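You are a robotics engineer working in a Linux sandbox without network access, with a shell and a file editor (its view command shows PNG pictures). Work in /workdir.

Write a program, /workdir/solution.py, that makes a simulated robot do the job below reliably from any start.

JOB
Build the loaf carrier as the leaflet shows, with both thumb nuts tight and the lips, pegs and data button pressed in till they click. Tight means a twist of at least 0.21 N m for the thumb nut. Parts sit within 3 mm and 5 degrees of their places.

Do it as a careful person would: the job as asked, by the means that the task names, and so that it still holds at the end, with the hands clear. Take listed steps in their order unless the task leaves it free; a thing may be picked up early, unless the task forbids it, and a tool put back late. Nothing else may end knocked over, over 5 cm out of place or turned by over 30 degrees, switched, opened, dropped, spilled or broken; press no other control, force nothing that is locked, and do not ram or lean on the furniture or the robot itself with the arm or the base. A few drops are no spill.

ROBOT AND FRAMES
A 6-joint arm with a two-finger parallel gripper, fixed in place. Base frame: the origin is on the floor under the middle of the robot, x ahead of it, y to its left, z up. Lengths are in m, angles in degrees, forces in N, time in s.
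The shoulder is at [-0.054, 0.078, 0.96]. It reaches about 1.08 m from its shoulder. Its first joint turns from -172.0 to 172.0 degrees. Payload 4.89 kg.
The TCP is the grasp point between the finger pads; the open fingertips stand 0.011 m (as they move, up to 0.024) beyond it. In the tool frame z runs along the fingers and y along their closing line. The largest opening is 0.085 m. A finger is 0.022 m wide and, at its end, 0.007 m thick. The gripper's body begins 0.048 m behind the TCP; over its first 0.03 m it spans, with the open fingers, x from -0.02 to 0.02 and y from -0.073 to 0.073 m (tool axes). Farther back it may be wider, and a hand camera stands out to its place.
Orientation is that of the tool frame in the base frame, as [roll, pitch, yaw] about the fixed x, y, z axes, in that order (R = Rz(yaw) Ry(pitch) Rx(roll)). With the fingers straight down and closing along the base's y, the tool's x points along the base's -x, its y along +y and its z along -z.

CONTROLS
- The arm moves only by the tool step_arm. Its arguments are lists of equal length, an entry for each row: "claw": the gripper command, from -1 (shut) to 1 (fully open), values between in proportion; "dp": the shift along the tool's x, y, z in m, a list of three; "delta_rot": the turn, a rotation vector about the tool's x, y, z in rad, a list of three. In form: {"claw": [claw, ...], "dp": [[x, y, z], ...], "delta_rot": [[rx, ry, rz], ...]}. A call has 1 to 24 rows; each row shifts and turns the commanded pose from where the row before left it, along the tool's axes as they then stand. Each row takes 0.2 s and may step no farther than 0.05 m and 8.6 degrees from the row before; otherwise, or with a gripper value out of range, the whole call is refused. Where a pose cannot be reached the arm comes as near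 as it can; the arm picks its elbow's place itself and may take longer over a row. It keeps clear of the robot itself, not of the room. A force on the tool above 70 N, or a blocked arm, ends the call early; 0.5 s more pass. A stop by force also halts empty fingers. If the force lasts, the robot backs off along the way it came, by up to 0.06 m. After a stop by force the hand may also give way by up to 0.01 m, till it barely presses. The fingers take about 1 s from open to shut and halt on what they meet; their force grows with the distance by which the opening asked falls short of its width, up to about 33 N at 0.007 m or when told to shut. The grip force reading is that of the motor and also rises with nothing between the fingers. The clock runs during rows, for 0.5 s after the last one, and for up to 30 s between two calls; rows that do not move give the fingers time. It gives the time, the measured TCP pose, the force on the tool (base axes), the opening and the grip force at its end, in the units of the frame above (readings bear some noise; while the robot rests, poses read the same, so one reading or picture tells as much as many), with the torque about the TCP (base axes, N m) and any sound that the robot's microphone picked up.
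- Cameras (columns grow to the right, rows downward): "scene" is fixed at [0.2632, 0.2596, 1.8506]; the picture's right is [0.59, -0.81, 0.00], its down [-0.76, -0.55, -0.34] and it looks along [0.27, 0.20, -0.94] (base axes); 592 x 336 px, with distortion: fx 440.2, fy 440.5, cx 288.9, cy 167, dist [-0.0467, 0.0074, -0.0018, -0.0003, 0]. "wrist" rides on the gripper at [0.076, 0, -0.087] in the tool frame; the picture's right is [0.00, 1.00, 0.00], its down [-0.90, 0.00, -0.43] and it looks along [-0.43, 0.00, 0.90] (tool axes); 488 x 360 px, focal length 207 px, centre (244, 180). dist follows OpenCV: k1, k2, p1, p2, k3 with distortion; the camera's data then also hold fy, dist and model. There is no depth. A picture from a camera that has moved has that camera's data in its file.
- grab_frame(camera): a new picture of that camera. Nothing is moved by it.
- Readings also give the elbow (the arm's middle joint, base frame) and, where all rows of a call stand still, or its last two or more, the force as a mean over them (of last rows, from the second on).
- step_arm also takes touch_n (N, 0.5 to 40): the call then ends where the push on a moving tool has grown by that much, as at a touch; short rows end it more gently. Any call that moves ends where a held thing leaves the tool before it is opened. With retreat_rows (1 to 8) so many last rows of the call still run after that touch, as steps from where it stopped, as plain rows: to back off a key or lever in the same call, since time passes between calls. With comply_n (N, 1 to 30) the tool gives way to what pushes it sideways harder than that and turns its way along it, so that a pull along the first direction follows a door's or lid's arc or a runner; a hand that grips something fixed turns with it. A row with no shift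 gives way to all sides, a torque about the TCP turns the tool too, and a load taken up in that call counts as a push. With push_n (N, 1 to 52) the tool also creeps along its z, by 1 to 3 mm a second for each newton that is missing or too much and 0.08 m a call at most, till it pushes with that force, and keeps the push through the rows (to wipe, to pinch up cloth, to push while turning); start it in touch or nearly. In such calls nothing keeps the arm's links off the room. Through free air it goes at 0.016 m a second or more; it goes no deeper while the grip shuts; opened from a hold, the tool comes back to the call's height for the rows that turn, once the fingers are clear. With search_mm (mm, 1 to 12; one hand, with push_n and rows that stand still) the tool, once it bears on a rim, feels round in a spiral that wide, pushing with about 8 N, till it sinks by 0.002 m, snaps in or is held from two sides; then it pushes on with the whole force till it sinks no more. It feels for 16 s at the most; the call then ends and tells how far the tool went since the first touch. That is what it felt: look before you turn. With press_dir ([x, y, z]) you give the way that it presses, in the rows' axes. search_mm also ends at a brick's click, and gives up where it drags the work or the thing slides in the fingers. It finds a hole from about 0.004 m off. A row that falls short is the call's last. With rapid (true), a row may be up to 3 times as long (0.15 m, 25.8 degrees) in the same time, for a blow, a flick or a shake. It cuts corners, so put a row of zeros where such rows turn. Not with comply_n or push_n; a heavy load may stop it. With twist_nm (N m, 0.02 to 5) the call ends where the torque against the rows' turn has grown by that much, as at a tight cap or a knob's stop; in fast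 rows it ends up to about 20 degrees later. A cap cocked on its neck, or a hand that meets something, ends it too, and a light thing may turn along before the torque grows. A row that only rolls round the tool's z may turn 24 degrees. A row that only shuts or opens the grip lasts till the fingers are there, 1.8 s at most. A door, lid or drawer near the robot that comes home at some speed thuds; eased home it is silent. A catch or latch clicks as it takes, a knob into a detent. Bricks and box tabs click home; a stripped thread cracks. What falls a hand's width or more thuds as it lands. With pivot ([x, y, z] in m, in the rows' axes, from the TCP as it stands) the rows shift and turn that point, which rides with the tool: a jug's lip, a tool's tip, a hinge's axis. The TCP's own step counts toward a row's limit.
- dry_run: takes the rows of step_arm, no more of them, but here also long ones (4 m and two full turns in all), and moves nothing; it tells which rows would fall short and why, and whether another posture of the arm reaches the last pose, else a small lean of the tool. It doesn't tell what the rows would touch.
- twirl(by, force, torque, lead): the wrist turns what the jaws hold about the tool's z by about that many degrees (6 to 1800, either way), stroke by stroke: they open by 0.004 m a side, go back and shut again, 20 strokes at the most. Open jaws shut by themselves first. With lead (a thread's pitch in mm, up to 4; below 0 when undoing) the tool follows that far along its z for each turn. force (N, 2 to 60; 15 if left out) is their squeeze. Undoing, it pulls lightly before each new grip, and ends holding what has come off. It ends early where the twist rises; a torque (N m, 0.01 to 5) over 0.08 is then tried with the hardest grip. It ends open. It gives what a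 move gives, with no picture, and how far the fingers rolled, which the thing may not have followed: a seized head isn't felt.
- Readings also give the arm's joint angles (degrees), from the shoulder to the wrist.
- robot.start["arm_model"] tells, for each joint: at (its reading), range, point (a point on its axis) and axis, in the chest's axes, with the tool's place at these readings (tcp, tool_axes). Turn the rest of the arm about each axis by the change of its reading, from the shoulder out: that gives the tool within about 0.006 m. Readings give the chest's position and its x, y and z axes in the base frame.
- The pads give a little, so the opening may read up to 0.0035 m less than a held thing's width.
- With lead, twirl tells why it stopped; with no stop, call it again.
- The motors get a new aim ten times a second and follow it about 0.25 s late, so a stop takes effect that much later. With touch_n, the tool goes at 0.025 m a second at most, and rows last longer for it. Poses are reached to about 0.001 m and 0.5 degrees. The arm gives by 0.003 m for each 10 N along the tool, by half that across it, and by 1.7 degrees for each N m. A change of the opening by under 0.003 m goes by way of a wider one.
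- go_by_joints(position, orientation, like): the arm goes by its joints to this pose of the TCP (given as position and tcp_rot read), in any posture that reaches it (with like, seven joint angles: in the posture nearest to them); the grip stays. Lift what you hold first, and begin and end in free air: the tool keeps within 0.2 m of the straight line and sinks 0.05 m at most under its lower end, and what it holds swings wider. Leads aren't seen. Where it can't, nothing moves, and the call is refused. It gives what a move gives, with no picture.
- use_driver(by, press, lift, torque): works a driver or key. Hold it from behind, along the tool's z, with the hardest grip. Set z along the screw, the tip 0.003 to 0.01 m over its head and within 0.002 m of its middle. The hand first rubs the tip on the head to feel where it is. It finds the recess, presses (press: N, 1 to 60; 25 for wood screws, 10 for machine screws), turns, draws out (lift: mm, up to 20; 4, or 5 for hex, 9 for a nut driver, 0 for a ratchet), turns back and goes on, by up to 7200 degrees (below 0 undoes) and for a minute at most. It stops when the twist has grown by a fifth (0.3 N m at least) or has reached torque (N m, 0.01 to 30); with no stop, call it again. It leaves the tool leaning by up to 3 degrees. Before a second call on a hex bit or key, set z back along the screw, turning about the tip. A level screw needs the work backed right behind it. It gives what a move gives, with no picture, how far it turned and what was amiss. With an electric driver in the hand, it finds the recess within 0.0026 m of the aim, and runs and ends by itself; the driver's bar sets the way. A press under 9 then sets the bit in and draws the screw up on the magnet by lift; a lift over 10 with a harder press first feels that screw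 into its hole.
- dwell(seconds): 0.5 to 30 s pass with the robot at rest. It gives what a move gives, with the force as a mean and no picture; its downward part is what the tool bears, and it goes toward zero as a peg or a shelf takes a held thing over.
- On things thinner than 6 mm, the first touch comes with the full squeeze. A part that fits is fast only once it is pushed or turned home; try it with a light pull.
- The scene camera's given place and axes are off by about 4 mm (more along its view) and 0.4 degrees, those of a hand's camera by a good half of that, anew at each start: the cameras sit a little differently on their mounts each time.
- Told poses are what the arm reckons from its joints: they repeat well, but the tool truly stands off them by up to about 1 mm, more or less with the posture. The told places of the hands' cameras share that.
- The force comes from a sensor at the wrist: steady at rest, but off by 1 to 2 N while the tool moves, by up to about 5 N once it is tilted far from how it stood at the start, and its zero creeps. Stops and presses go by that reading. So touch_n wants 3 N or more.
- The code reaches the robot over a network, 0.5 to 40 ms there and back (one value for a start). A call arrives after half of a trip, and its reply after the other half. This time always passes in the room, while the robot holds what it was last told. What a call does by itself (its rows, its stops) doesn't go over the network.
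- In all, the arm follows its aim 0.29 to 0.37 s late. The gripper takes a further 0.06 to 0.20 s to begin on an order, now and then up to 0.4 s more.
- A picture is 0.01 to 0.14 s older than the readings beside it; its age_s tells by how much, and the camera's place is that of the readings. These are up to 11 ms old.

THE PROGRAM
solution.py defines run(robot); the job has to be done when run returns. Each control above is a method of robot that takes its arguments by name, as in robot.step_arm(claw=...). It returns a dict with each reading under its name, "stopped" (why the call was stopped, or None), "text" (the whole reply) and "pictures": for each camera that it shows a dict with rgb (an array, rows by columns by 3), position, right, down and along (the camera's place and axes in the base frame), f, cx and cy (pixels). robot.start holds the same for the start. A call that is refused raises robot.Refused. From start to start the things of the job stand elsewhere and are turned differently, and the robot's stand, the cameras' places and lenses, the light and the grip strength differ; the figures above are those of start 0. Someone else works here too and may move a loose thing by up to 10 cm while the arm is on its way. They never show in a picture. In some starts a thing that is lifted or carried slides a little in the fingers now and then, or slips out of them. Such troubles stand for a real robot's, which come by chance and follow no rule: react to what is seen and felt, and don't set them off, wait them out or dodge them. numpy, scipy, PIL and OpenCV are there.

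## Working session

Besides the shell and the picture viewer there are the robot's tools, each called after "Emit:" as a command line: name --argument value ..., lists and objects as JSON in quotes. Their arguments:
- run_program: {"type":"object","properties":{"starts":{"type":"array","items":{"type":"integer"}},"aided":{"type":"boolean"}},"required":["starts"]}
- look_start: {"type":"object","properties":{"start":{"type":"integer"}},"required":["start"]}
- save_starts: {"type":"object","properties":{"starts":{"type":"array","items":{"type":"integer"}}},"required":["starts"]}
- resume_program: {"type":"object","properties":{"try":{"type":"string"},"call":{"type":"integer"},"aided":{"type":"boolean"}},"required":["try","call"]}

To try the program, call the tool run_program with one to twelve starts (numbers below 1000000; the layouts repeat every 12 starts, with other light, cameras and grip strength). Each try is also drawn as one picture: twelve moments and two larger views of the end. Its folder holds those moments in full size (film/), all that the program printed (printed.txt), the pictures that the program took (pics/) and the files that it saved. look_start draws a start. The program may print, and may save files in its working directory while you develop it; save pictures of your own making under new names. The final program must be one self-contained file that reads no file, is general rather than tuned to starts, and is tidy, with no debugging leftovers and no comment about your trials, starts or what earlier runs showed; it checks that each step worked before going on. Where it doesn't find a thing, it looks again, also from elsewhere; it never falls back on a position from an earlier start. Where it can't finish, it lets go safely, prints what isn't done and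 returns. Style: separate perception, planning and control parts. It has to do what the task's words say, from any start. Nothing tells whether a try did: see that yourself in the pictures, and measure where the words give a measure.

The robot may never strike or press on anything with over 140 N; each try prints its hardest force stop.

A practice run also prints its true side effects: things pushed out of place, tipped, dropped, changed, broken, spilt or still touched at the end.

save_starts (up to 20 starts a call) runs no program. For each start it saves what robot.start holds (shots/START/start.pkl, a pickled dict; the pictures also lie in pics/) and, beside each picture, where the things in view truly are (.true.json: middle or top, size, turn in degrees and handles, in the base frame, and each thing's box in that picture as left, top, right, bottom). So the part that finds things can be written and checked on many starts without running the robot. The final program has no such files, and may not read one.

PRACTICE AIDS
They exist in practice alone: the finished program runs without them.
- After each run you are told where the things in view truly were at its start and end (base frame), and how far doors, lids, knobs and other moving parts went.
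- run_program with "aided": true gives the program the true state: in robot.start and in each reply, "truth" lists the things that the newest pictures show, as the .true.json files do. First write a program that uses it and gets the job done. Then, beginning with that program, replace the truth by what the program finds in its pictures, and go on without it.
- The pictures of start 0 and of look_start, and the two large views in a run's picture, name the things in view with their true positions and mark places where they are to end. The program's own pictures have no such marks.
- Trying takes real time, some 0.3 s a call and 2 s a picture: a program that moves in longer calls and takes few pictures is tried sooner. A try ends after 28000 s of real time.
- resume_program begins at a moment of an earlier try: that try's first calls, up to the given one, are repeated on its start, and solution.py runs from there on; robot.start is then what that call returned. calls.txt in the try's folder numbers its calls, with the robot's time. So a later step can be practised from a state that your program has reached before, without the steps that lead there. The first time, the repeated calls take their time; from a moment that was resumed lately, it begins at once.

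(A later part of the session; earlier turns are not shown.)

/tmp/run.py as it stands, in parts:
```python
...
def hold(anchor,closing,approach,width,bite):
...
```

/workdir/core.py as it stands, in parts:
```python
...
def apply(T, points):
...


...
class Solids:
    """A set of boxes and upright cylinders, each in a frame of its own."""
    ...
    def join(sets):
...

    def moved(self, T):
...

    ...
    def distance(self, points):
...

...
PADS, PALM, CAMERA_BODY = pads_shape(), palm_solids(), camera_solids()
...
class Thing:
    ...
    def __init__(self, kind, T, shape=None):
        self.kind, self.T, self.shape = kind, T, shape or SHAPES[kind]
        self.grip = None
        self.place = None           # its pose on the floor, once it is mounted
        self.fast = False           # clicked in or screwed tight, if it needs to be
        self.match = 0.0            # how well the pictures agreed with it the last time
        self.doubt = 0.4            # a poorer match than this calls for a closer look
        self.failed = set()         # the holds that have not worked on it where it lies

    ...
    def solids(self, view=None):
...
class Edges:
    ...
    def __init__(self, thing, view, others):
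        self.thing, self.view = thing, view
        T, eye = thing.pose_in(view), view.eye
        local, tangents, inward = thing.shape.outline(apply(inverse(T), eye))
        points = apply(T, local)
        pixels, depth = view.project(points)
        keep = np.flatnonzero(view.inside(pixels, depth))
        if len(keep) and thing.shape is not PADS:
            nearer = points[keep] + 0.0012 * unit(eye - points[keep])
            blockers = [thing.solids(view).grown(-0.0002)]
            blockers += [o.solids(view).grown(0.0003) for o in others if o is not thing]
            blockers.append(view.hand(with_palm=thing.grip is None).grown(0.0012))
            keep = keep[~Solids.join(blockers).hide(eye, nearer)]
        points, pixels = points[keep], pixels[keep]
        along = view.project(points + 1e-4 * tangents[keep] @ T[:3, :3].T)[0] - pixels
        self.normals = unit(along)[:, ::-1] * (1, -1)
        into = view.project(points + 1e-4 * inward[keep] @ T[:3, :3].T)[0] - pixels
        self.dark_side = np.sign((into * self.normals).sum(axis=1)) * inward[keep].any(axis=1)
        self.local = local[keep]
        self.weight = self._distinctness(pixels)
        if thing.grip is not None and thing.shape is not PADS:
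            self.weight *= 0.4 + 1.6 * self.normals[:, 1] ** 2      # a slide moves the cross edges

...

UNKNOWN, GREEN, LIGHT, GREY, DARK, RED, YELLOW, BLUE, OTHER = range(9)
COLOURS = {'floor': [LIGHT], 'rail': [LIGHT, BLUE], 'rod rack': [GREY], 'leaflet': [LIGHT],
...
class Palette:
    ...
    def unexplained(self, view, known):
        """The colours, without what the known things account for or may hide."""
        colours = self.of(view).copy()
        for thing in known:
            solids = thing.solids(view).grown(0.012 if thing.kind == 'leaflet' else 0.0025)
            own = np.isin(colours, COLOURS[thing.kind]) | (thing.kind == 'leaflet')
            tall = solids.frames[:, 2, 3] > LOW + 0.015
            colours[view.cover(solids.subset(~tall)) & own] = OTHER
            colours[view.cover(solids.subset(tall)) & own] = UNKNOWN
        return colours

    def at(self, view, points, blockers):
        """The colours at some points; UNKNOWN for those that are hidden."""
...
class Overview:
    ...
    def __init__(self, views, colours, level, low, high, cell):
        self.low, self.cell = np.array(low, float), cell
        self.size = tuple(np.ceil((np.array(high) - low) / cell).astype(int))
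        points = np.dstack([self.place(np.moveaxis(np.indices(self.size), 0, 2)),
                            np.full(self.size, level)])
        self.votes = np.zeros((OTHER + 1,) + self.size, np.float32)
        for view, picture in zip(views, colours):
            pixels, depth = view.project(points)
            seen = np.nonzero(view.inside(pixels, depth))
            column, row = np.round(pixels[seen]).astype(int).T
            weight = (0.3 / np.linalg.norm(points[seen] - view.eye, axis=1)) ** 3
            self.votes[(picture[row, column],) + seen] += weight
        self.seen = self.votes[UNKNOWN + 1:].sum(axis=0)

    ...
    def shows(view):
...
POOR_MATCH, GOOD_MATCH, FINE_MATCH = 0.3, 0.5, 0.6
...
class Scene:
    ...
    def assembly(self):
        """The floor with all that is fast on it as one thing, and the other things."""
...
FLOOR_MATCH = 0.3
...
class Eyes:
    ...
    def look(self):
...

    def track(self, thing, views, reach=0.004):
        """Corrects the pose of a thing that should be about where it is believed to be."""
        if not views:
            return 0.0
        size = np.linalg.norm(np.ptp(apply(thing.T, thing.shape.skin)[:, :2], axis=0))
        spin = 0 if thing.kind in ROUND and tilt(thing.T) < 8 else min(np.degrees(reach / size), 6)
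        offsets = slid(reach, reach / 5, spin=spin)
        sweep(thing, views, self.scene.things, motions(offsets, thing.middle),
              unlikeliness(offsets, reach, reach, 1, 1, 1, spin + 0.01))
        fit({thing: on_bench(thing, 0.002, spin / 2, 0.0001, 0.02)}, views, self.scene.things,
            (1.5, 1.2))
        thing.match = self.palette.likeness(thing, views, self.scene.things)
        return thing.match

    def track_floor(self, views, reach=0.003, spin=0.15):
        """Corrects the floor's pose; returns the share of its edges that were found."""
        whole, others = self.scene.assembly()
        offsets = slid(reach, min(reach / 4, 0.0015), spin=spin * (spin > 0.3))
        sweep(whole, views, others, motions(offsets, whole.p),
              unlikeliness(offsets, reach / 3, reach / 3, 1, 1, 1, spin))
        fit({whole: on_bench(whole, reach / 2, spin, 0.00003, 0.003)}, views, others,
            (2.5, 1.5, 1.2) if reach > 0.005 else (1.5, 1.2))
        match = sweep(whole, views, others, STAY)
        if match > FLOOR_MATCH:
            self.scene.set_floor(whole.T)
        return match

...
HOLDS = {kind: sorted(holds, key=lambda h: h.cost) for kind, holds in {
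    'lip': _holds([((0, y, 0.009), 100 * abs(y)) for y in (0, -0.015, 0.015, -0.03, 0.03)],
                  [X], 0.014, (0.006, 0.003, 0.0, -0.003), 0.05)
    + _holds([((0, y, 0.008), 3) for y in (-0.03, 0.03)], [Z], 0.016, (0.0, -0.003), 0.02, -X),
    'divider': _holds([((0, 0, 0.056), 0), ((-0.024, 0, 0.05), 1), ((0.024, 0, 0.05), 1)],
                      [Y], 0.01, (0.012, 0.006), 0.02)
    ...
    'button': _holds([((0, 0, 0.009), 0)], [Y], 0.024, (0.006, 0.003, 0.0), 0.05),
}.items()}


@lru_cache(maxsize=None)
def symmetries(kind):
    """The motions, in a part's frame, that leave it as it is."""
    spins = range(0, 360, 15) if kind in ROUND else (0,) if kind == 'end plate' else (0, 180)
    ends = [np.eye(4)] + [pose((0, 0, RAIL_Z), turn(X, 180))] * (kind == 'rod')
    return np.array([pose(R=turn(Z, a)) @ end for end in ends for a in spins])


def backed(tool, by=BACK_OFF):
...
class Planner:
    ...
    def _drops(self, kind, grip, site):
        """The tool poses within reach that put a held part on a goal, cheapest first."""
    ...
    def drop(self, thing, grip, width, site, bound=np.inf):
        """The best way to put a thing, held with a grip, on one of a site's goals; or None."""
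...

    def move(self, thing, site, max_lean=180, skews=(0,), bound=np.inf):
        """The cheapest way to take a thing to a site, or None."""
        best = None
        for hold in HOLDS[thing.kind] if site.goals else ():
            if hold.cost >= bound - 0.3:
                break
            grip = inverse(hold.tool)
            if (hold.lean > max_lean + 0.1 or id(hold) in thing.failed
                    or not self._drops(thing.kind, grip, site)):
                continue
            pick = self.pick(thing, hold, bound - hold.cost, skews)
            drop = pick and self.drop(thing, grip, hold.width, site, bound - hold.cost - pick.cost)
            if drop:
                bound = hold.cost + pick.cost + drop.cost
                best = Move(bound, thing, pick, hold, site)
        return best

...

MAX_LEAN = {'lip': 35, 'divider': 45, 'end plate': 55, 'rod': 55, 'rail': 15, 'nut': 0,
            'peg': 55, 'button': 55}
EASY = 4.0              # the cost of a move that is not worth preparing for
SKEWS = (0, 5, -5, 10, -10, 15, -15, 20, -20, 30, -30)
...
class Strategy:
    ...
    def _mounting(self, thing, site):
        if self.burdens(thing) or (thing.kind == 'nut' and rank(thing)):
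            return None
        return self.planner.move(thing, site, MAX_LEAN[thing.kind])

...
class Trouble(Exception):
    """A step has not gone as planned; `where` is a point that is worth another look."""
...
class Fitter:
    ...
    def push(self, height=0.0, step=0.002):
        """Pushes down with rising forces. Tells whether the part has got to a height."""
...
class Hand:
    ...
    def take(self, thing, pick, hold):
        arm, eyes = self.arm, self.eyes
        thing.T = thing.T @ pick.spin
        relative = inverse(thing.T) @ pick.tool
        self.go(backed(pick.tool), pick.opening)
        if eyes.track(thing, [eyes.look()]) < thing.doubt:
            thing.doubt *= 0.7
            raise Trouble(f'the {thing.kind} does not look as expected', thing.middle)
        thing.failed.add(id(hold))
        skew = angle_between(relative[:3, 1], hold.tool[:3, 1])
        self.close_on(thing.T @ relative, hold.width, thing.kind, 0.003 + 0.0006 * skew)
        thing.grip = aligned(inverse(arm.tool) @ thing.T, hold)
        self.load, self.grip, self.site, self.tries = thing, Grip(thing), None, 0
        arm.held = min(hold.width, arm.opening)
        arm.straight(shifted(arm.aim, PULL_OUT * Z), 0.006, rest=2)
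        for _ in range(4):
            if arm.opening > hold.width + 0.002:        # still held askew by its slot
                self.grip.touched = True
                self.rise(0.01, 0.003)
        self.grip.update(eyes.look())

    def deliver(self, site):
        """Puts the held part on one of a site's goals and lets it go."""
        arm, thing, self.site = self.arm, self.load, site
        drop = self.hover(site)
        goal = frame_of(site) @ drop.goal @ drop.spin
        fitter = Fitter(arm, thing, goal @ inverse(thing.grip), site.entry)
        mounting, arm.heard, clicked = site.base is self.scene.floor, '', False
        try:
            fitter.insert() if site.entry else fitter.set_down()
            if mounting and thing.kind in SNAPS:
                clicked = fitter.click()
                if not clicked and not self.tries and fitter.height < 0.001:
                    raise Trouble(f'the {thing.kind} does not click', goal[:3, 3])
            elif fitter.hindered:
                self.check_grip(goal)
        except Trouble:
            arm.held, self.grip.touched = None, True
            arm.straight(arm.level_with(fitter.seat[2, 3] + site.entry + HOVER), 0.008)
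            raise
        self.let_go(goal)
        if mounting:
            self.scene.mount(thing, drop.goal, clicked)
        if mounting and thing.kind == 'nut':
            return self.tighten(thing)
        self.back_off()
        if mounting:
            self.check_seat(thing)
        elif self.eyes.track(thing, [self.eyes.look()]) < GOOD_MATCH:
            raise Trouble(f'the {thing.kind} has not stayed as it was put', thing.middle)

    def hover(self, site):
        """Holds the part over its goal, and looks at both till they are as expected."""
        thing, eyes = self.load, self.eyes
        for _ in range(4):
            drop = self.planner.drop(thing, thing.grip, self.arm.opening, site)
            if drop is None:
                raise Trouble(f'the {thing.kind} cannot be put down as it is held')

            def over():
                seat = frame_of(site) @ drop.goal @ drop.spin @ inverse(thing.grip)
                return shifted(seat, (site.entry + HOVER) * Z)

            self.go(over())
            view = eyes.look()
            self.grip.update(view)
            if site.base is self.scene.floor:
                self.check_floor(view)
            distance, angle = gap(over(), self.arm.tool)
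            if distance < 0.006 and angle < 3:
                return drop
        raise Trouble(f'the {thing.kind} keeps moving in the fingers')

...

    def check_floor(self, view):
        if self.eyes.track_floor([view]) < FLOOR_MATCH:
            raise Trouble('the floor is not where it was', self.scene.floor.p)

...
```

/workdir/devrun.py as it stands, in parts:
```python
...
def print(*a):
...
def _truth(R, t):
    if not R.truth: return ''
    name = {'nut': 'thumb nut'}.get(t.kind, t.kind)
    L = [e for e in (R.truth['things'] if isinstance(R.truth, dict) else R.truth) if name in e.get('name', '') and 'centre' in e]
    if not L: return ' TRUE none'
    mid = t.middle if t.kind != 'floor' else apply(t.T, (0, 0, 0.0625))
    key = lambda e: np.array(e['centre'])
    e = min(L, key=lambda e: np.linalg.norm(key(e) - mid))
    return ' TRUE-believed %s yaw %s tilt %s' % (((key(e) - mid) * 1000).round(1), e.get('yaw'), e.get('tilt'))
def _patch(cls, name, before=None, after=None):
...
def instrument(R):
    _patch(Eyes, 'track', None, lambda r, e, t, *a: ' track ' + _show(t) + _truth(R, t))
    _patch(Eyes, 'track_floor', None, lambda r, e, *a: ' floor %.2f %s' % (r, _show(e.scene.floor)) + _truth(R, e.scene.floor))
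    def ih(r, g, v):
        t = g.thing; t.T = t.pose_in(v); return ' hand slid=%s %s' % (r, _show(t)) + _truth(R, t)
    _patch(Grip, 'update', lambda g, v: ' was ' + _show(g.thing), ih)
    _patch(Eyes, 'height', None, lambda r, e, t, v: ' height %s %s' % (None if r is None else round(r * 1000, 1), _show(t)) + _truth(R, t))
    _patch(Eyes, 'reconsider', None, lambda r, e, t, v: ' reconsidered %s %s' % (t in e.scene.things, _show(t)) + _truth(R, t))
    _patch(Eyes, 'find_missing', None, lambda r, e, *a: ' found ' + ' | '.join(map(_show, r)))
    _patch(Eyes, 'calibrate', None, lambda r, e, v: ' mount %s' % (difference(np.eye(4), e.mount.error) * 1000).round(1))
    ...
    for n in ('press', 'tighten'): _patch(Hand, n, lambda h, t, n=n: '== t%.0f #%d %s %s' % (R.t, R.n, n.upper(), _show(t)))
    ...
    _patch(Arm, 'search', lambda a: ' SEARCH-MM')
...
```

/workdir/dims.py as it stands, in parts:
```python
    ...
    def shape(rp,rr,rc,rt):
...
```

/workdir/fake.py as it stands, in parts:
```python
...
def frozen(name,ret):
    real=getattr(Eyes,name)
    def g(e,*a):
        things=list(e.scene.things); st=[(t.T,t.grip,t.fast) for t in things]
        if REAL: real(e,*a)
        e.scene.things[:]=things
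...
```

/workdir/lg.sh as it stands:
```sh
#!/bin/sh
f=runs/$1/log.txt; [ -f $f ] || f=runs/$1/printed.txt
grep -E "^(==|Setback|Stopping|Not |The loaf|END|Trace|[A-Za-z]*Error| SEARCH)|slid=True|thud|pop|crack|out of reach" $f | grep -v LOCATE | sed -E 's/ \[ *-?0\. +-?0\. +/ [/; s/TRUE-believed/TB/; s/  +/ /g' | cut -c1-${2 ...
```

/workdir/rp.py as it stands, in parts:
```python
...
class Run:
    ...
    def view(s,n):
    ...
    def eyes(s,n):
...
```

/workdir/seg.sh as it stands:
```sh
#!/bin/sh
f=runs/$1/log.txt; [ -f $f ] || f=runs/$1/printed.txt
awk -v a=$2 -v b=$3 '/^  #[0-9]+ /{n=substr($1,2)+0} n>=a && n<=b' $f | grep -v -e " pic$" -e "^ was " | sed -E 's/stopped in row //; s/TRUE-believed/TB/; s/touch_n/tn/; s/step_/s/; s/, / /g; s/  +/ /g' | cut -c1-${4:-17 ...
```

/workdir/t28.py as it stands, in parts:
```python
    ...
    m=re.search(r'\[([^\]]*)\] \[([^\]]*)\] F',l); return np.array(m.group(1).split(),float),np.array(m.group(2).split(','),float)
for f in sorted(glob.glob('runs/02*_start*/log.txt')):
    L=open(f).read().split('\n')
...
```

```bash
cd /workdir && python - <<'E'
import re
def sub(f,a,b,n=1):
    s=open(f).read(); assert s.count(a)>=1,(f,a); open(f,'w').write(s.replace(a,b) if n==0 else s.replace(a,b,n))
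# focus
sub('src/30_fit.py',"""        self.failed = set() ""","""        self.focus = None           # solids near which its edges count most
        self.failed = set() """)
sub('src/30_fit.py',"""        if thing.grip is not None and thing.shape is not PADS:
            self.weight *=""","""        if thing.focus is not None:
            self.weight *= 3 / (1 + (np.maximum(thing.focus.distance(points), 0) / 0.035) ** 2)
        if thing.grip is not None and thing.shape is not PADS:
            self.weight *=""")
sub('src/45_scene.py','''    def track_floor(self, views, reach=0.003, spin=0.15):
        """Corrects the floor's pose; returns the share of its edges that were found."""
        whole, others = self.scene.assembly()
''','''    def track_floor(self, views, reach=0.003, spin=0.15, focus=None):
        """Corrects the floor's pose; returns the share of its edges that were found."""
        whole, others = self.scene.assembly()
        whole.focus = focus
''')
sub('src/45_scene.py','''    def track(self, thing, views, reach=0.004):
''','''    def shows(self, view, thing):
        """Tells whether a fair part of a thing is in view."""
        others = Solids.join(t.solids() for t in self.scene.things if t is not thing)
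        return np.mean(self.palette.at(view, apply(thing.T, thing.shape.skin), others) != UNKNOWN) > 0.3

    def track(self, thing, views, reach=0.004):
''')
sub('src/75_hand.py','''        if eyes.track(thing, [eyes.look()]) < thing.doubt:
            thing.doubt *= 0.7
''','''        view = eyes.look()
        if eyes.shows(view, thing) and eyes.track(thing, [view]) < thing.doubt:
            thing.doubt -= 0.15
''')
sub('src/75_hand.py','''        elif self.eyes.track(thing, [self.eyes.look()]) < GOOD_MATCH:
            raise Trouble(f'the {thing.kind} has not stayed as it was put', thing.middle)''',
'''        elif self.eyes.track(thing, [self.eyes.look()]) < GOOD_MATCH:
            raise Trouble(f'the {thing.kind} is not seen as it was put', thing.middle)''')
sub('src/75_hand.py','''                self.check_floor(view)
            distance, angle''','''                self.check_floor(view, thing.shape.solids.moved(site.base.T @ drop.goal))
            distance, angle''')
sub('src/75_hand.py','''    def check_floor(self, view):
        if self.eyes.track_floor([view]) < FLOOR_MATCH:''','''    def check_floor(self, view, focus=None):
        if self.eyes.track_floor([view], focus=focus) < FLOOR_MATCH:''')
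# KNOWN label
sub('src/40_find.py','UNKNOWN, GREEN, LIGHT, GREY, DARK, RED, YELLOW, BLUE, OTHER = range(9)','UNKNOWN, GREEN, LIGHT, GREY, DARK, RED, YELLOW, BLUE, OTHER, EXPLAINED = range(10)')
sub('src/40_find.py','& own] = OTHER','& own] = EXPLAINED')
sub('src/40_find.py','np.zeros((OTHER + 1,)','np.zeros((EXPLAINED + 1,)')
# holds for mounting
sub('src/60_grasps.py','''    def move(self, thing, site, max_lean=180, skews=(0,), bound=np.inf):''','''    def move(self, thing, site, holds=HOLDS, skews=(0,), bound=np.inf):''')
sub('src/60_grasps.py','for hold in HOLDS[thing.kind] if site.goals else ():','for hold in holds[thing.kind] if site.goals else ():')
sub('src/60_grasps.py','''            if (hold.lean > max_lean + 0.1 or id(hold) in thing.failed
                    or not self._drops(thing.kind, grip, site)):''','''            if id(hold) in thing.failed or not self._drops(thing.kind, grip, site):''')
sub('src/60_grasps.py','''}.items()}

''','''}.items()}

# For mounting, the fingers point roughly the way of the push. An end plate jams on its
# tie rod unless it is held near the rod, by its tall part.
MAX_LEAN = {'lip': 35, 'divider': 45, 'end plate': 55, 'rod': 55, 'rail': 15, 'nut': 0,
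            'peg': 55, 'button': 55}
MOUNTING_HOLDS = {kind: [h for h in holds if h.lean < MAX_LEAN[kind] + 0.1
                         and (kind != 'end plate' or h.tool[2, 3] > 0.09)]
                  for kind, holds in HOLDS.items()}

''')
sub('src/65_strategy.py',"""MAX_LEAN = {'lip': 35, 'divider': 45, 'end plate': 55, 'rod': 55, 'rail': 15, 'nut': 0,
            'peg': 55, 'button': 55}
""","")
sub('src/65_strategy.py','MAX_LEAN[thing.kind]','MOUNTING_HOLDS',0)
sub('devrun.py',"lambda r, e, *a: ' floor %.2f","lambda r, e, *a, **k: ' floor %.2f")
E
./build.sh devrun.py; python -c "
from core import *
for h in HOLDS['end plate']:
    if h.lean<56 and h.tool[1,1]>0: print(round(h.cost,2),round(h.lean),(h.tool[:3,3]*1000).round(), any(h is m for m in MOUNTING_HOLDS['end plate']))" | awk '{print $NF}' | sort | uniq -c; cat t13.py | head -60
```

```text
    117 False
    117 True
from dv import *
import time,sys,pickle
start=pickle.load(open('shots/0/start.pkl','rb'))
def world(s):
    err,W,bench=pickle.load(open(f'/tmp/all{s}.pkl','rb'))
    return Scene([Thing(k,T) for k,T in W],bench)
def execute(sc,P,tool,move,log):
    t=move.thing; pk=move.pick
    r=P.space(pk.opening).route(tool,backed(pk.tool))
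    t.T=t.T@pk.spin; t.grip=aligned(inverse(pk.tool)@t.T,move.hold)
    up=shifted(pk.tool,PULL_OUT*Z)
    d=P.drop(t,t.grip,move.hold.width,move.site)
    if d is None: log.append('NODROP'); t.grip=None; return tool
    seat=frame_of(move.site)@d.goal@d.spin@inverse(t.grip)
    r2=P.space(move.hold.width,t).route(up,shifted(seat,(move.site.entry+HOVER)*Z))
    t.grip=None
    if move.site.base is sc.floor: sc.mount(t,d.goal,True)
    else: t.T=frame_of(move.site)@d.goal
    log.append('%s%s c%.1f l%.0f%s%s'%(t.kind[:3],'' if t.place is not None else '>'+(move.site.base.kind if move.site.base else 'bench'),move.cost,move.hold.lean,'' if r else ' NOROUTE1','' if r2 else ' NOROUTE2'))
    return backed(seat)
if __name__=='__main__':
  for s in map(int,sys.argv[1:]):
    sc=world(s); c=Chain(start); P=Planner(c,sc.things); S=Strategy(P,sc); log=[]; t0=time.time()
    tool=pose((0.5,0.3,1.05),facing(0))
    for kind in PLACES:
        n=0
        while sc.free_places(kind) and n<10:
            n+=1; t1=time.time(); m=S.toward_carrier(kind)
            if not m: log.append('STUCK '+kind); break
            tool=execute(sc,P,tool,m,log)
            if time.time()-t1>3: log[-1]+=' (%.0fs)'%(time.time()-t1)
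        if kind=='lip':
            for t in S.in_floors_way():
                m=S.parking(t); log.append('way')
                if m: tool=execute(sc,P,tool,m,log)
                else: log.append('NOPARK')
            d=S.drag()
            if d:
                log.append('DRAG %s c%s spare %s'%((d.shift*1000).round(),np.round(gap(sc.floor.T,d.poses[-1]),3),np.round(S._nut_reach(d.poses[-1]),3)))
                for h in (0.03,0.06,0.133):
                    T=P.reach_for(apply(sc.floor.T,d.rod+h*Z),0.03,0.008,(0,15,30,45))
                    if T is not None: log.append('h%.2f l%.0f'%(h,180-tilt(T))); break
                else: log.append('NOGRIP')
                sc.set_floor(d.poses[-1])
            for t in sc.loose(*STUBBY):
                if S.shut_in_later(t):
                    m=S.parking(t); log.append('early')
                    if m: tool=execute(sc,P,tool,m,log)
                    else: log.append('NOPARK')
    print(s,'%.0fs'%(time.time()-t0),' | '.join(log),flush=True)
```

```bash
cd /workdir && (python t13.py 12 13 14 15 16 17 > /tmp/a.txt & python t13.py 18 19 20 21 22 23 > /tmp/b.txt; wait); cat /tmp/a.txt /tmp/b.txt | python -c "
import sys
for l in sys.stdin:
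    p=l.strip().split(' | '); print(p[0][:6],' | '.join(x for x in p if x.startswith('end') or 'STUCK' in x or 'NO' in x))"
```

```text
12 5s  end c0.5 l25 | end c3.6 l55
13 13s NOPARK | end c0.7 l35 | end>plate rack c4.8 l55 | end c0.4 l15
14 8s  end c0.5 l25 | end c3.6 l55
15 3s  end c0.5 l25 | end c1.4 l45
16 4s  end c0.7 l35 | end>plate rack c4.9 l55 | end c0.3 l15
17 4s  end c0.5 l25 | end c3.4 l55
18 5s  end c1.6 l55 | end>plate rack c11.4 l55 | end c0.5 l25
19 4s  end c0.2 l7 | end c0.7 l35
20 8s  end c0.9 l45 | end>plate rack c9.1 l55 | end c0.6 l25
21 21s NOPARK | end c0.1 l0 | end c0.1 l0
22 5s  end c0.3 l15 | end c1.1 l45
23 3s  end c0.4 l15 | end c3.9 l45
```

```bash
cd /workdir && python fake.py 14 | tail -2
```

```text
Traceback (most recent call last):
  File "/workdir/fake.py", line 52, in <module>
    R=Logged(F); S._R.append(R); instrument(R); job=Job(R); job.build(); job.scout.review(np.array((0.6,0.3,0.8))); job.scout.search(); job.hand.press(job.scene.mounted('peg')[0]); job.hand.fasten(job.scene.mounted('nut')[0]); job.finish()
                                                            ~~~~~~~~~^^
  File "/workdir/solution.py", line 2747, in build
    self.mount(kinds[:1])
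    ~~~~~~~~~~^^^^^^^^^^^
  File "/workdir/solution.py", line 2759, in mount
    if not self.persist(lambda: self.advance(kind), 2 * len(PLACES[kind]) + 12):
           ~~~~~~~~~~~~^^^^^^^^^^^^^^^^^^^^^^^^^^^^^^^^^^^^^^^^^^^^^^^^^^^^^^^^
  File "/workdir/solution.py", line 2773, in persist
    if step():
       ~~~~^^
  File "/workdir/solution.py", line 2759, in <lambda>
    if not self.persist(lambda: self.advance(kind), 2 * len(PLACES[kind]) + 12):
                                ~~~~~~~~~~~~^^^^^^
  File "/workdir/solution.py", line 2815, in advance
    self.hand.carry(move)
    ~~~~~~~~~~~~~~~^^^^^^
  File "/workdir/solution.py", line 2903, in g
    t0 = _time.process_time(); r = f(self, *a, **k); dt = _time.process_time() - t0
                                   ~^^^^^^^^^^^^^^^
  File "/workdir/solution.py", line 2425, in carry
    self.deliver(move.site)
    ~~~~~~~~~~~~^^^^^^^^^^^
  File "/workdir/solution.py", line 2452, in deliver
    drop = self.hover(site)
  File "/workdir/solution.py", line 2495, in hover
    self.check_floor(view, thing.shape.solids.moved(site.base.T @ drop.goal))
    ~~~~~~~~~~~~~~~~^^^^^^^^^^^^^^^^^^^^^^^^^^^^^^^^^^^^^^^^^^^^^^^^^^^^^^^^^
  File "/workdir/solution.py", line 2543, in check_floor
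    if self.eyes.track_floor([view], focus=focus) < FLOOR_MATCH:
       ~~~~~~~~~~~~~~~~~~~~~^^^^^^^^^^^^^^^^^^^^^
  File "/workdir/solution.py", line 2903, in g
    t0 = _time.process_time(); r = f(self, *a, **k); dt = _time.process_time() - t0
                                   ~^^^^^^^^^^^^^^^
TypeError: frozen.<locals>.g() got an unexpected keyword argument 'focus'
```

Emit:
run_program --starts '[13,14,20,21]' --aided true

```text
start 13: the program ran to its end; ended at 1910 s after 883 calls; force stops 0; side effects: wc peg1 on the floor; picture: runs/021_start13/film.png
truly, at the start (base frame, m): carrier floor middle [0.752, 0.403, 0.819], turned -89.0 degrees; end plate middle [0.76, 0.76, 0.802], turned -90.0 degrees; divider middle [0.59, 0.76, 0.787], turned -90.0 degrees; end plate middle [0.76, 0.68, 0.802], turned -90.0 degrees; divider middle [0.59, 0.68, 0.787], turned -90.0 degrees; fence rod middle [0.715, 0.088, 0.814], turned -90.0 degrees; fence rod middle [0.715, 0.03, 0.814], turned -90.0 degrees; fence rod middle [0.715, -0.028, 0.814], turned -90.0 degrees; fence rod middle [0.775, 0.088, 0.814], turned -90.0 degrees; fence rod middle [0.775, 0.03, 0.814], turned -90.0 degrees; fence rod middle [0.775, -0.028, 0.814], turned -90.0 degrees; top rail middle [0.555, 0.375, 0.756], turned -90.0 degrees; lip strip middle [0.622, 0.502, 0.748], turned -87.0 degrees; lip strip middle [0.883, 0.589, 0.748], turned -84.0 degrees; lip strip middle [0.85, 0.217, 0.748], turned 82.0 degrees; thumb nut middle [0.703, -0.106, 0.749], turned -62.0 degrees
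truly, at the end (base frame, m): carrier floor middle [0.715, 0.381, 0.819], turned -79.0 degrees; end plate middle [0.677, 0.573, 0.815], turned -79.0 degrees; divider middle [0.699, 0.443, 0.788], turned 101.0 degrees; end plate middle [0.753, 0.188, 0.815], turned -79.0 degrees; divider middle [0.723, 0.318, 0.788], turned -79.0 degrees; fence rod middle [0.767, 0.358, 0.815], turned -79.0 degrees; fence rod middle [0.754, 0.421, 0.815], turned -49.0 degrees; fence rod middle [0.742, 0.484, 0.815], turned -49.0 degrees; fence rod middle [0.791, 0.232, 0.815], turned -138.0 degrees; fence rod middle [0.729, 0.547, 0.815], turned -3.0 degrees; fence rod middle [0.779, 0.296, 0.815], turned -64.0 degrees; top rail middle [0.76, 0.389, 0.877], turned -79.0 degrees; lip strip middle [0.634, 0.495, 0.765], turned -79.0 degrees; lip strip middle [0.684, 0.244, 0.765], turned -79.0 degrees; lip strip middle [0.659, 0.37, 0.765], turned 101.0 degrees; thumb nut middle [0.798, 0.197, 0.89], turned -67.0 degrees
#183 Setback: the end plate does not look as expected.
#193 Setback: the end plate does not look as expected.
#214 Setback: the end plate is not seen as it was put.
#432 Setback: the button does not look as expected.
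#448 Setback: there is no free way.
#501 Setback: a part has slipped in the fingers.
#882 Stopping: dev limit
#883 Not mounted and fast: 1 x peg.
#883 END t1910 calls 883

start 14: the program ran to its end; ended at 1187 s after 498 calls; force stops 0; side effects: none; picture: runs/021_start14/film.png
truly, at the start (base frame, m): carrier floor middle [0.65, 0.425, 0.819], turned -90.0 degrees; end plate middle [0.66, 0.81, 0.802], turned -90.0 degrees; divider middle [0.49, 0.81, 0.787], turned -90.0 degrees; end plate middle [0.66, 0.73, 0.802], turned -90.0 degrees; divider middle [0.49, 0.73, 0.787], turned -90.0 degrees; fence rod middle [0.615, 0.138, 0.814], turned -90.0 degrees; fence rod middle [0.615, 0.08, 0.814], turned -90.0 degrees; fence rod middle [0.615, 0.022, 0.814], turned -90.0 degrees; fence rod middle [0.675, 0.138, 0.814], turned -90.0 degrees; fence rod middle [0.675, 0.08, 0.814], turned -90.0 degrees; fence rod middle [0.675, 0.022, 0.814], turned -90.0 degrees; top rail middle [0.455, 0.425, 0.756], turned -90.0 degrees; lip strip middle [0.497, 0.902, 0.748], turned -53.0 degrees; lip strip middle [0.612, 0.653, 0.748], turned -177.0 degrees; lip strip middle [0.67, 0.183, 0.748], turned 159.0 degrees; thumb nut middle [0.623, -0.019, 0.749], turned -115.0 degrees
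truly, at the end (base frame, m): carrier floor middle [0.645, 0.423, 0.819], turned -89.0 degrees; end plate middle [0.64, 0.618, 0.815], turned -88.0 degrees; divider middle [0.64, 0.486, 0.788], turned 91.0 degrees; end plate middle [0.65, 0.226, 0.815], turned -89.0 degrees; divider middle [0.642, 0.359, 0.788], turned -89.0 degrees; fence rod middle [0.692, 0.392, 0.815], turned -74.0 degrees; fence rod middle [0.69, 0.456, 0.815], turned -59.0 degrees; fence rod middle [0.689, 0.52, 0.815], turned -44.0 degrees; fence rod middle [0.694, 0.264, 0.815], turned -14.0 degrees; fence rod middle [0.687, 0.584, 0.815], turned -14.0 degrees; fence rod middle [0.693, 0.328, 0.815], turned -58.0 degrees; top rail middle [0.691, 0.423, 0.877], turned -89.0 degrees; lip strip middle [0.591, 0.293, 0.765], turned 91.0 degrees; lip strip middle [0.585, 0.549, 0.765], turned -89.0 degrees; lip strip middle [0.588, 0.421, 0.765], turned -89.0 degrees; thumb nut middle [0.687, 0.619, 0.89], turned -69.0 degrees
#76 Setback: the lip cannot be put down as it is held.
#87 Setback: the lip is not seen as it was put.
#96 Setback: the lip does not look as expected.
#105 Setback: the lip does not look as expected.
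#114 Setback: the lip does not look as expected.
#208 Setback: the end plate does not look as expected.
#498 The loaf carrier is built.
#498 END t1187 calls 498

start 20: the program ran to its end; ended at 1282 s after 558 calls; force stops 0; side effects: none; picture: runs/021_start20/film.png
truly, at the start (base frame, m): carrier floor middle [0.634, 0.498, 0.819], turned -88.0 degrees; end plate middle [0.66, 0.86, 0.802], turned -90.0 degrees; divider middle [0.49, 0.86, 0.787], turned -90.0 degrees; end plate middle [0.66, 0.78, 0.802], turned -90.0 degrees; divider middle [0.49, 0.78, 0.787], turned -90.0 degrees; fence rod middle [0.615, 0.188, 0.814], turned -90.0 degrees; fence rod middle [0.615, 0.13, 0.814], turned -90.0 degrees; fence rod middle [0.615, 0.072, 0.814], turned -90.0 degrees; fence rod middle [0.675, 0.188, 0.814], turned -90.0 degrees; fence rod middle [0.675, 0.13, 0.814], turned -90.0 degrees; fence rod middle [0.675, 0.072, 0.814], turned -90.0 degrees; top rail middle [0.455, 0.475, 0.756], turned -90.0 degrees; lip strip middle [0.514, 0.541, 0.748], turned -98.0 degrees; lip strip middle [0.398, 0.597, 0.748], turned -74.0 degrees; lip strip middle [0.519, 0.366, 0.748], turned -69.0 degrees; thumb nut middle [0.449, 0.009, 0.749], turned -74.0 degrees
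truly, at the end (base frame, m): carrier floor middle [0.611, 0.473, 0.819], turned -82.0 degrees; end plate middle [0.585, 0.668, 0.815], turned -83.0 degrees; divider middle [0.598, 0.537, 0.788], turned -82.0 degrees; end plate middle [0.637, 0.279, 0.815], turned -83.0 degrees; divider middle [0.615, 0.409, 0.788], turned -82.0 degrees; fence rod middle [0.66, 0.448, 0.815], turned -68.0 degrees; fence rod middle [0.652, 0.511, 0.815], turned -52.0 degrees; fence rod middle [0.643, 0.575, 0.815], turned -52.0 degrees; fence rod middle [0.677, 0.32, 0.815], turned -8.0 degrees; fence rod middle [0.636, 0.638, 0.815], turned -22.0 degrees; fence rod middle [0.669, 0.385, 0.815], turned -67.0 degrees; top rail middle [0.656, 0.479, 0.877], turned -82.0 degrees; lip strip middle [0.554, 0.466, 0.765], turned -83.0 degrees; lip strip middle [0.537, 0.593, 0.765], turned -83.0 degrees; lip strip middle [0.571, 0.339, 0.765], turned -83.0 degrees; thumb nut middle [0.63, 0.674, 0.89], turned -9.0 degrees
#197 Setback: the end plate does not look as expected.
#240 Setback: the end plate does not look as expected.
#266 Setback: the end plate is not seen as it was put.
#558 The loaf carrier is built.
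#558 END t1282 calls 558

start 21: the program ran to its end; ended at 1164 s after 489 calls; force stops 0; side effects: none; picture: runs/021_start21/film.png
truly, at the start (base frame, m): carrier floor middle [0.581, 0.119, 0.819], turned -90.0 degrees; end plate middle [0.61, 0.51, 0.802], turned -90.0 degrees; divider middle [0.44, 0.51, 0.787], turned -90.0 degrees; end plate middle [0.61, 0.43, 0.802], turned -90.0 degrees; divider middle [0.44, 0.43, 0.787], turned -90.0 degrees; fence rod middle [0.565, -0.162, 0.814], turned -90.0 degrees; fence rod middle [0.565, -0.22, 0.814], turned -90.0 degrees; fence rod middle [0.565, -0.278, 0.814], turned -90.0 degrees; fence rod middle [0.625, -0.162, 0.814], turned -90.0 degrees; fence rod middle [0.625, -0.22, 0.814], turned -90.0 degrees; fence rod middle [0.625, -0.278, 0.814], turned -90.0 degrees; top rail middle [0.405, 0.125, 0.756], turned -90.0 degrees; lip strip middle [0.655, 0.358, 0.748], turned -172.0 degrees; lip strip middle [0.462, 0.258, 0.748], turned -74.0 degrees; lip strip middle [0.356, 0.228, 0.748], turned 88.0 degrees; thumb nut middle [0.624, -0.121, 0.749], turned 179.0 degrees
truly, at the end (base frame, m): carrier floor middle [0.581, 0.119, 0.819], turned -90.0 degrees; end plate middle [0.581, -0.076, 0.815], turned -90.0 degrees; divider middle [0.578, 0.056, 0.788], turned -90.0 degrees; end plate middle [0.581, 0.315, 0.815], turned -90.0 degrees; divider middle [0.577, 0.184, 0.788], turned -90.0 degrees; fence rod middle [0.627, 0.215, 0.815], turned -45.0 degrees; fence rod middle [0.627, 0.151, 0.815], turned -45.0 degrees; fence rod middle [0.628, 0.087, 0.815], turned -45.0 degrees; fence rod middle [0.628, 0.024, 0.815], turned -75.0 degrees; fence rod middle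 [0.627, 0.28, 0.815], turned 15.0 degrees; fence rod middle [0.628, -0.041, 0.815], turned -121.0 degrees; top rail middle [0.627, 0.119, 0.877], turned -90.0 degrees; lip strip middle [0.524, 0.119, 0.765], turned 90.0 degrees; lip strip middle [0.525, -0.009, 0.765], turned 90.0 degrees; lip strip middle [0.524, 0.247, 0.765], turned 90.0 degrees; thumb nut middle [0.628, -0.076, 0.89], turned 42.0 degrees
#99 Setback: the peg cannot be put down as it is held.
#489 The loaf carrier is built.
#489 END t1164 calls 489
```

```bash
cd /workdir; sed -i 's/def g(e,\*a):/def g(e,*a,**k):/; s/if REAL: real(e,\*a)/if REAL: real(e,*a,**k)/' fake.py; ./lg.sh 021_start13 140 | sed -n '1,70p' | grep -v "CARRY rod"; ./seg.sh 021_start13 488 520 160
```

```text
== t69 #35 CARRY lip [622.3 502. 739.8] [2.4] m0.85 -> floor cost 0.2 lean 0 open 30
== t106 #52 CARRY lip [850.1 215.8 739.4] [-7.6] m0.89 -> floor cost 3.0 lean 7 open 24
== t130 #68 CARRY lip [882.9 588.1 739.4] [6.1] m0.72 -> bench cost 9.2 lean 35 open 46
== t158 #85 CARRY lip [ 812.5 -163. 740. ] [90.1] m0.93 -> floor cost 0.2 lean 0 open 30
== t182 #101 PULL [-71. -27. -0.]
== t208 #115 PULL [-16. -3. -0.]
== t231 #129 CARRY divider [590.1 679.9 755.8] [-0.3] m0.76 -> floor cost 0.1 lean 0 open 26
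== t262 #145 CARRY divider [589.8 760.1 756. ] [0.2] m0.79 -> floor cost 0.6 lean 15 open 26
== t293 #163 CARRY end plate [759.5 679.9 743.9] [0.1] m0.00 -> floor cost 0.7 lean 35 open 32
== t329 #181 CARRY end plate [759.6 759.2 743.9] [-0.] m0.00 -> plate rack cost 4.8 lean 55 open 32
Setback: the end plate does not look as expected.
== t335 #183 REVIEW [761. 759. 802.]
== t351 #191 CARRY end plate [759.2 759.8 743.6] [0.1] m0.87 -> plate rack cost 4.8 lean 55 open 32
Setback: the end plate does not look as expected.
== t355 #193 REVIEW [760. 759. 802.]
== t362 #199 CARRY end plate [759.4 759.8 743.4] [0.3] m0.80 -> plate rack cost 4.7 lean 55 open 32
Setback: the end plate is not seen as it was put.
== t385 #214 REVIEW [609. 719. 814.]
== t395 #220 CARRY end plate [608.4 719.4 755.8] [0.3] m0.87 -> floor cost 0.4 lean 7 open 32
== t585 #335 INSPECT_CARRIER
== t594 #341 CARRY rail [554.9 375.1 752. ] [-0.1] m0.93 -> floor cost 0.3 lean 0 open 56
 SEARCH-MM
== t639 #369 CARRY nut [ 703.1 -106.4 739.2] [-0.4] m0.82 -> floor cost 0.0 lean 0 open 48
== t666 #385 TIGHTEN nut [798.3 196.4 880.4] [11.1] m0.77
== t841 #400 CARRY nut [863.9 32.8 739.3] [0.] m0.81 -> floor cost 1.6 lean 0 open 48
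== t867 #415 TIGHTEN nut [722.3 582.2 880.5] [11.] m0.68
== t1042 #430 CARRY button [830.9 106.5 746.9] [0.] m0.79 -> floor cost 0.8 lean 0 open 34
Setback: the button does not look as expected.
== t1047 #432 REVIEW [828. 106. 751.]
== t1062 #439 CARRY button [841.4 163.9 746.8] [-0.] m0.85 -> floor cost 1.9 lean 15 open 40
Setback: there is no free way.
== t1100 #460 CARRY peg [ 619.6 -106.5 746.9] [-0.] m0.84 -> floor cost 0.0 lean 0 open 36
== t1128 #477 CARRY peg [818.9 66.7 749.8] [-0.3 90. 16.5] m0.66 -> bench cost 7.5 lean 90 open 36
== t1153 #493 CARRY peg [ 814. -152.9 750. ] [ 3.6 90. -86.1] m0.75 -> floor cost 7.4 lean 45 open 36
 #501 t1165 step_24 [ 815.6 -189.4 984.3] [179.9, -44.8, 89.9] F[-1.3, 1.1, 1.5] T[-0.1, -0.19, -0.08] w0.0 stopped in row 9: the held thing
Setback: a part has slipped in the fingers.
== t1166 #502 REVIEW [ 816. -189. 984.]
== t1175 #508 SEARCH
== t1240 #542 SEARCH
== t1307 #576 SEARCH
== t1375 #610 SEARCH
== t1439 #644 SEARCH
== t1507 #678 SEARCH
== t1575 #712 SEARCH
== t1640 #746 SEARCH
== t1708 #780 SEARCH
== t1777 #814 SEARCH
== t1841 #848 SEARCH
Stopping: dev limit
Not mounted and fast: 1 x peg.
END t1910 calls 883
 #488 t1146 s2 [ 814.4 -172.1 776.5] [-179.7 0.2 90.1] F[0.3 0.1 -0.5] T[-0.01 0.02 0.04] w19.8 
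 #489 t1148 s2 [ 814.2 -173.5 776.3] [-179.7 0.2 90.1] F[0.1 0.6 -0.5] T[-0.07 0.0 0.03] w19.8 
 lined [0. 0.5 0.4] 0.34
 #490 t1150 s12 tn=4 [ 814.1 -173.2 766. ] [179.6 0.1 90.1] F[0.0 0.8 1.0] T[-0.1 0.0 0.05] w19.8 8: touch 
 left -0.7
 #491 t1151 s1 [ 814.1 -173.1 766. ] [179.6 0.1 90.1] F[0.3 0.4 0.3] T[-0.05 0.03 0.03] w28.5 
 #492 t1153 s6 [ 814.4 -173.3 810.5] [179.6 0.1 90.1] F[0.2 0.3 -0.6] T[-0.03 0.04 0.02] w28.5 
 track peg [ 814. -152.9 750. ] [ 3.6 90. -86.1] m0.75 TRUE none
== t1153 #493 CARRY peg [ 814. -152.9 750. ] [ 3.6 90. -86.1] m0.75 -> floor cost 7.4 lean 45 open 36
 #494 t1156 s12 [ 814. -222.5 797.8] [-179.8 -45.1 89.8] F[-1.4 -0.3 1.8] T[-0.1 -0.16 -0.09] w36.5 
 track peg [ 813.7 -154.4 750. ] [ 12.1 90. -77.5] m0.69 TRUE none
 #496 t1157 s1 [ 814.6 -215.7 790.1] [-179.8 -45.1 89.9] F[-0.9 -0.8 1.3] T[-0.01 -0.16 -0.05] w36.5 
 #497 t1159 s7 tn=8 [ 813.6 -191.8 766. ] [-179.8 -45.1 89.8] F[-1.6 -0.5 1.3] T[-0.05 -0.21 -0.11] w36.5 
 #498 t1160 s1 [ 813.6 -192. 766.1] [-179.8 -45.1 89.8] F[-1.9 -0.7 1.4] T[-0.01 -0.26 -0.13] w19.8 
 #499 t1162 s6 [ 814. -192.1 783.5] [-179.8 -45.1 89.8] F[-1.4 -1.0 1.1] T[0.02 -0.18 -0.11] w19.8 
 hand slid=False peg(hand) [16.1 0. 39.2] [-180. -44.9 -180. ] m0.72 TRUE none
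 #501 t1165 s24 [ 815.6 -189.4 984.3] [179.9 -44.8 89.9] F[-1.3 1.1 1.5] T[-0.1 -0.19 -0.08] w0.0 9: the held thing left the tool; the commanded pose is now the
Setback: a part has slipped in the fingers.
 #502 t1166 s3 [ 814.8 -191.2 983.9] [179.8 -44.7 90.0] F[-1.5 -0.3 1.8] T[-0.12 -0.2 -0.1] w0.0 
== t1166 #502 REVIEW [ 816. -189. 984.]
 #503 t1168 s7 [ 822.7 -255.9 982. ] [-179.7 -6.0 95.6] F[0.2 -0.1 -0.5] T[0.05 0.04 0.04] w84.7 
 #505 t1172 s15 [ 844.3 -197. 888.6] [-179.8 14.0 165.9] F[-0.6 0.6 -1.0] T[-0.1 -0.14 0.0] w84.7 
 #507 t1175 s13 [ 831.9 -153.8 885.3] [179.7 8.9 -114.0] F[-0.3 0.3 -0.2] T[-0.03 -0.1 0.03] w84.7 
 height None peg [639.9 -28.2 755.9] [-0. -0. -0.] m0.00 TRUE none
 height None peg [639.9 87.8 755.9] [-0. -0. -0.] m0.00 TRUE none
 found 
== t1175 #508 SEARCH
 #509 t1181 s24 [ 724. -176. 965.] [175.9 -5.4 93.0] F[-0.1 0.3 -0.3] T[-0.03 -0.04 0.02] w84.7 
 #510 t1183 s8 [ 691.3 -177.4 962.5] [180.0 -5.9 51.0] F[-0.2 0.5 -0.2] T[-0.07 -0.07 0.04] w84.7 
 #512 t1186 s13 [687.3 -84.5 962.2] [180.0 -6.2 141.1] F[0.1 -0.2 0.1] T[0.04 0.02 0.04] w84.7 
 #514 t1190 s12 [919. 16.8 987. ] [-180.0 -1.2 141.0] F[0.2 0.3 0.0] T[-0.05 0.02 0.04] w84.7 
 #516 t1194 s17 [677.1 156.5 912.3] [179.8 -5.9 51.0] F[-0.1 0.1 -0.4] T[-0.01 -0.03 0.05] w84.7 
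 #518 t1197 s14 [635.2 180.1 912.1] [-179.8 -6.0 140.9] F[0.5 0.3 0.0] T[-0.04 0.06 0.02] w84.7 
 #520 t1203 s24 [628.1 340.1 882. ] [179.8 -5.8 -48.8] F[0.1 0.2 -0.5] T[-0.04 0.02 0.0] w84.7 
```

```bash
cd /workdir && grep -H -B1 -E "slid=True" runs/02*_start*/log.txt | grep -v "^--" | sed -E 's/runs\///; s/\/log.txt//; s/TRUE-believed/TB/; s/  +/ /g' | cut -c1-125; grep -H -E "thud" runs/02*/log.txt | cut -c1-60; ls runs/021_start13/film; grep -n "" runs/021_start13/calls.txt | sed -n '498,504p' | cut -c1-200
```

```text
020_start13- was lip(hand) [ 4.9 0.1 31.9] [-144.5 -0. 90. ] m0.87
020_start13: hand slid=True lip(hand) [ 6. -0. 33.8] [-143.4 0. 90. ] m0.89 TB [0.7 0.4 0.4] yaw -180.0 tilt 1
020_start15- was divider(hand) [-6.9 -0. 68.6] [180. 7. 180.] m0.70
020_start15: hand slid=True divider(hand) [-6.9 -0.1 75.5] [180. 6.3 180. ] m0.78 TB [ 0. -0.2 0.7] yaw 93.0 tilt 1
020_start15- was rod(hand) [ 2.1 -0.1 106.7] [179.9 0.1 180. ] m0.45
020_start15: hand slid=True rod(hand) [ -5.1 0. 105.8] [ 179.9 3.8 -180. ] m0.55 TB [-0.4 -2.4 -0.8] yaw -27.0 tilt 0
020_start15- was rod(hand) [ -5.2 0. 105.8] [ 180. 3.8 -180. ] m0.64
020_start15: hand slid=True rod(hand) [ -1.1 -0.1 110. ] [179.9 1.8 180. ] m0.53 TB [-0. -0.5 3.1] yaw -105.0 tilt 3
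020_start17- was divider(hand) [-0.8 -0. 68. ] [180. -0.1 180. ] m0.75
020_start17: hand slid=True divider(hand) [-0.9 -0.1 79.3] [180. 0.3 180. ] m0.79 TB [-0.6 1.2 1. ] yaw -90.0 tilt 0
020_start17- was end plate(hand) [46.5 0. 93.1] [ 180. -24.6 -179.9] m0.84
020_start17: hand slid=True end plate(hand) [46.9 -0. 96.2] [ 179.9 -23.8 -180. ] m0.65 TB [-0.1 0.6 1.6] yaw -86.0 tilt 1
020_start19- was lip(hand) [-0.2 0. 26. ] [-180. 0. 90.] m0.94
020_start19: hand slid=True lip(hand) [-0.8 -0. 30.5] [-179.5 0. 90.1] m0.90 TB [0.5 0. 0.1] yaw 73.0 tilt 1
020_start19- was divider(hand) [ 0. -0.1 68.5] [-180. 0.1 180. ] m0.80
020_start19: hand slid=True divider(hand) [-0.1 -0. 75.5] [180. 0.1 180. ] m0.83 TB [-0.4 -0.1 0.3] yaw -90.0 tilt 0
020_start19- was end plate(hand) [ 20.1 -0.1 101.8] [-180. -7.4 -180. ] m0.76
020_start19: hand slid=True end plate(hand) [ 21.1 -0.1 107.5] [-180. -7.3 -179.9] m0.85 TB [-0.6 -0.1 0.1] yaw -90.0 tilt 1
020_start22- was lip(hand) [28.1 -0. 25.8] [-180. -0. 90.] m0.90
020_start22: hand slid=True lip(hand) [28.2 0.1 27. ] [177.7 -0. 90.1] m0.77 TB [ 1.3 0.1 -1.3] yaw -86.0 tilt 3
020_start22- was divider(hand) [-8. -0. 66.1] [180. 7.3 180. ] m0.74
020_start22: hand slid=True divider(hand) [-10.9 -0.1 85.5] [180. 7.6 180. ] m0.67 TB [0.4 0.8 1.9] yaw -90.0 tilt 0
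021_start20- was end plate(hand) [19.9 -0. 78.7] [-180. -55.3 -180. ] m0.34
021_start20: hand slid=True end plate(hand) [21.2 0. 75.8] [-180. -56.6 -179.9] m0.84 TB [-0.1 -0.3 -5.1] yaw -70.0 tilt 7
021_start21- was lip(hand) [10.5 -0.1 35.9] [155.2 -0. 90. ] m0.88
021_start21: hand slid=True lip(hand) [10.7 -0. 34.7] [158.8 0. 90. ] m0.63 TB [-1.7 1.4 -0.4] yaw 90.0 tilt 1
021_start21- was peg(hand) [-19.1 0. 26.7] [-180. 69.9 -180. ] m0.71
021_start21: hand slid=True peg(hand) [-20.2 -0. 25.5] [180. 73.1 180. ] m0.54 TRUE none
021_start21- was peg(hand) [-20.2 -0. 25.5] [180. 73.1 180. ] m0.54
021_start21: hand slid=True peg(hand) [-18.9 -0. 28.8] [ 180. 66.5 -180. ] m0.59 TRUE none
021_start21- was end plate(hand) [ 8.4 -0.2 103.1] [179.9 0.3 179.9] m0.87
021_start21: hand slid=True end plate(hand) [ 7.7 -0.1 103.4] [179.9 0.8 179.9] m0.69 TB [-1.3 -0.3 0.9] yaw -90.0 tilt 0
021_start21- was end plate(hand) [ 9.9 -0.1 104.8] [-180. 0.4 180. ] m0.86
021_start21: hand slid=True end plate(hand) [ 8.9 -0.2 109.5] [180. 1.2 180. ] m0.87 TB [-0.7 0.4 0.4] yaw -90.0 tilt 1
021_start21- was rail(hand) [-0.2 -0.1 18.8] [179.9 0. 89.9] m0.85
021_start21: hand slid=True rail(hand) [-0.9 -0.1 18.9] [-178.4 0. 89.8] m0.82 TB [-1.5 0.4 -0.3] yaw -90.0 tilt 0
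runs/020_start22/log.txt:  #160 t308 step_16  [461.7 770.1 9
runs/021_start13/log.txt:  #501 t1165 step_24  [ 815.6 -189.
00_0s.png
01_58s.png
02_110s.png
03_173s.png
04_274s.png
05_388s.png
06_601s.png
07_844s.png
08_1117s.png
09_1382s.png
10_1622s.png
11_1910s.png
498:498 1160.5 s step_arm
499:499 1162.3 s step_arm
500:500 1162.3 s grab_frame
501:501 1165.0 s step_arm
502:502 1166.2 s step_arm
503:503 1168.2 s step_arm
504:504 1168.2 s grab_frame
```

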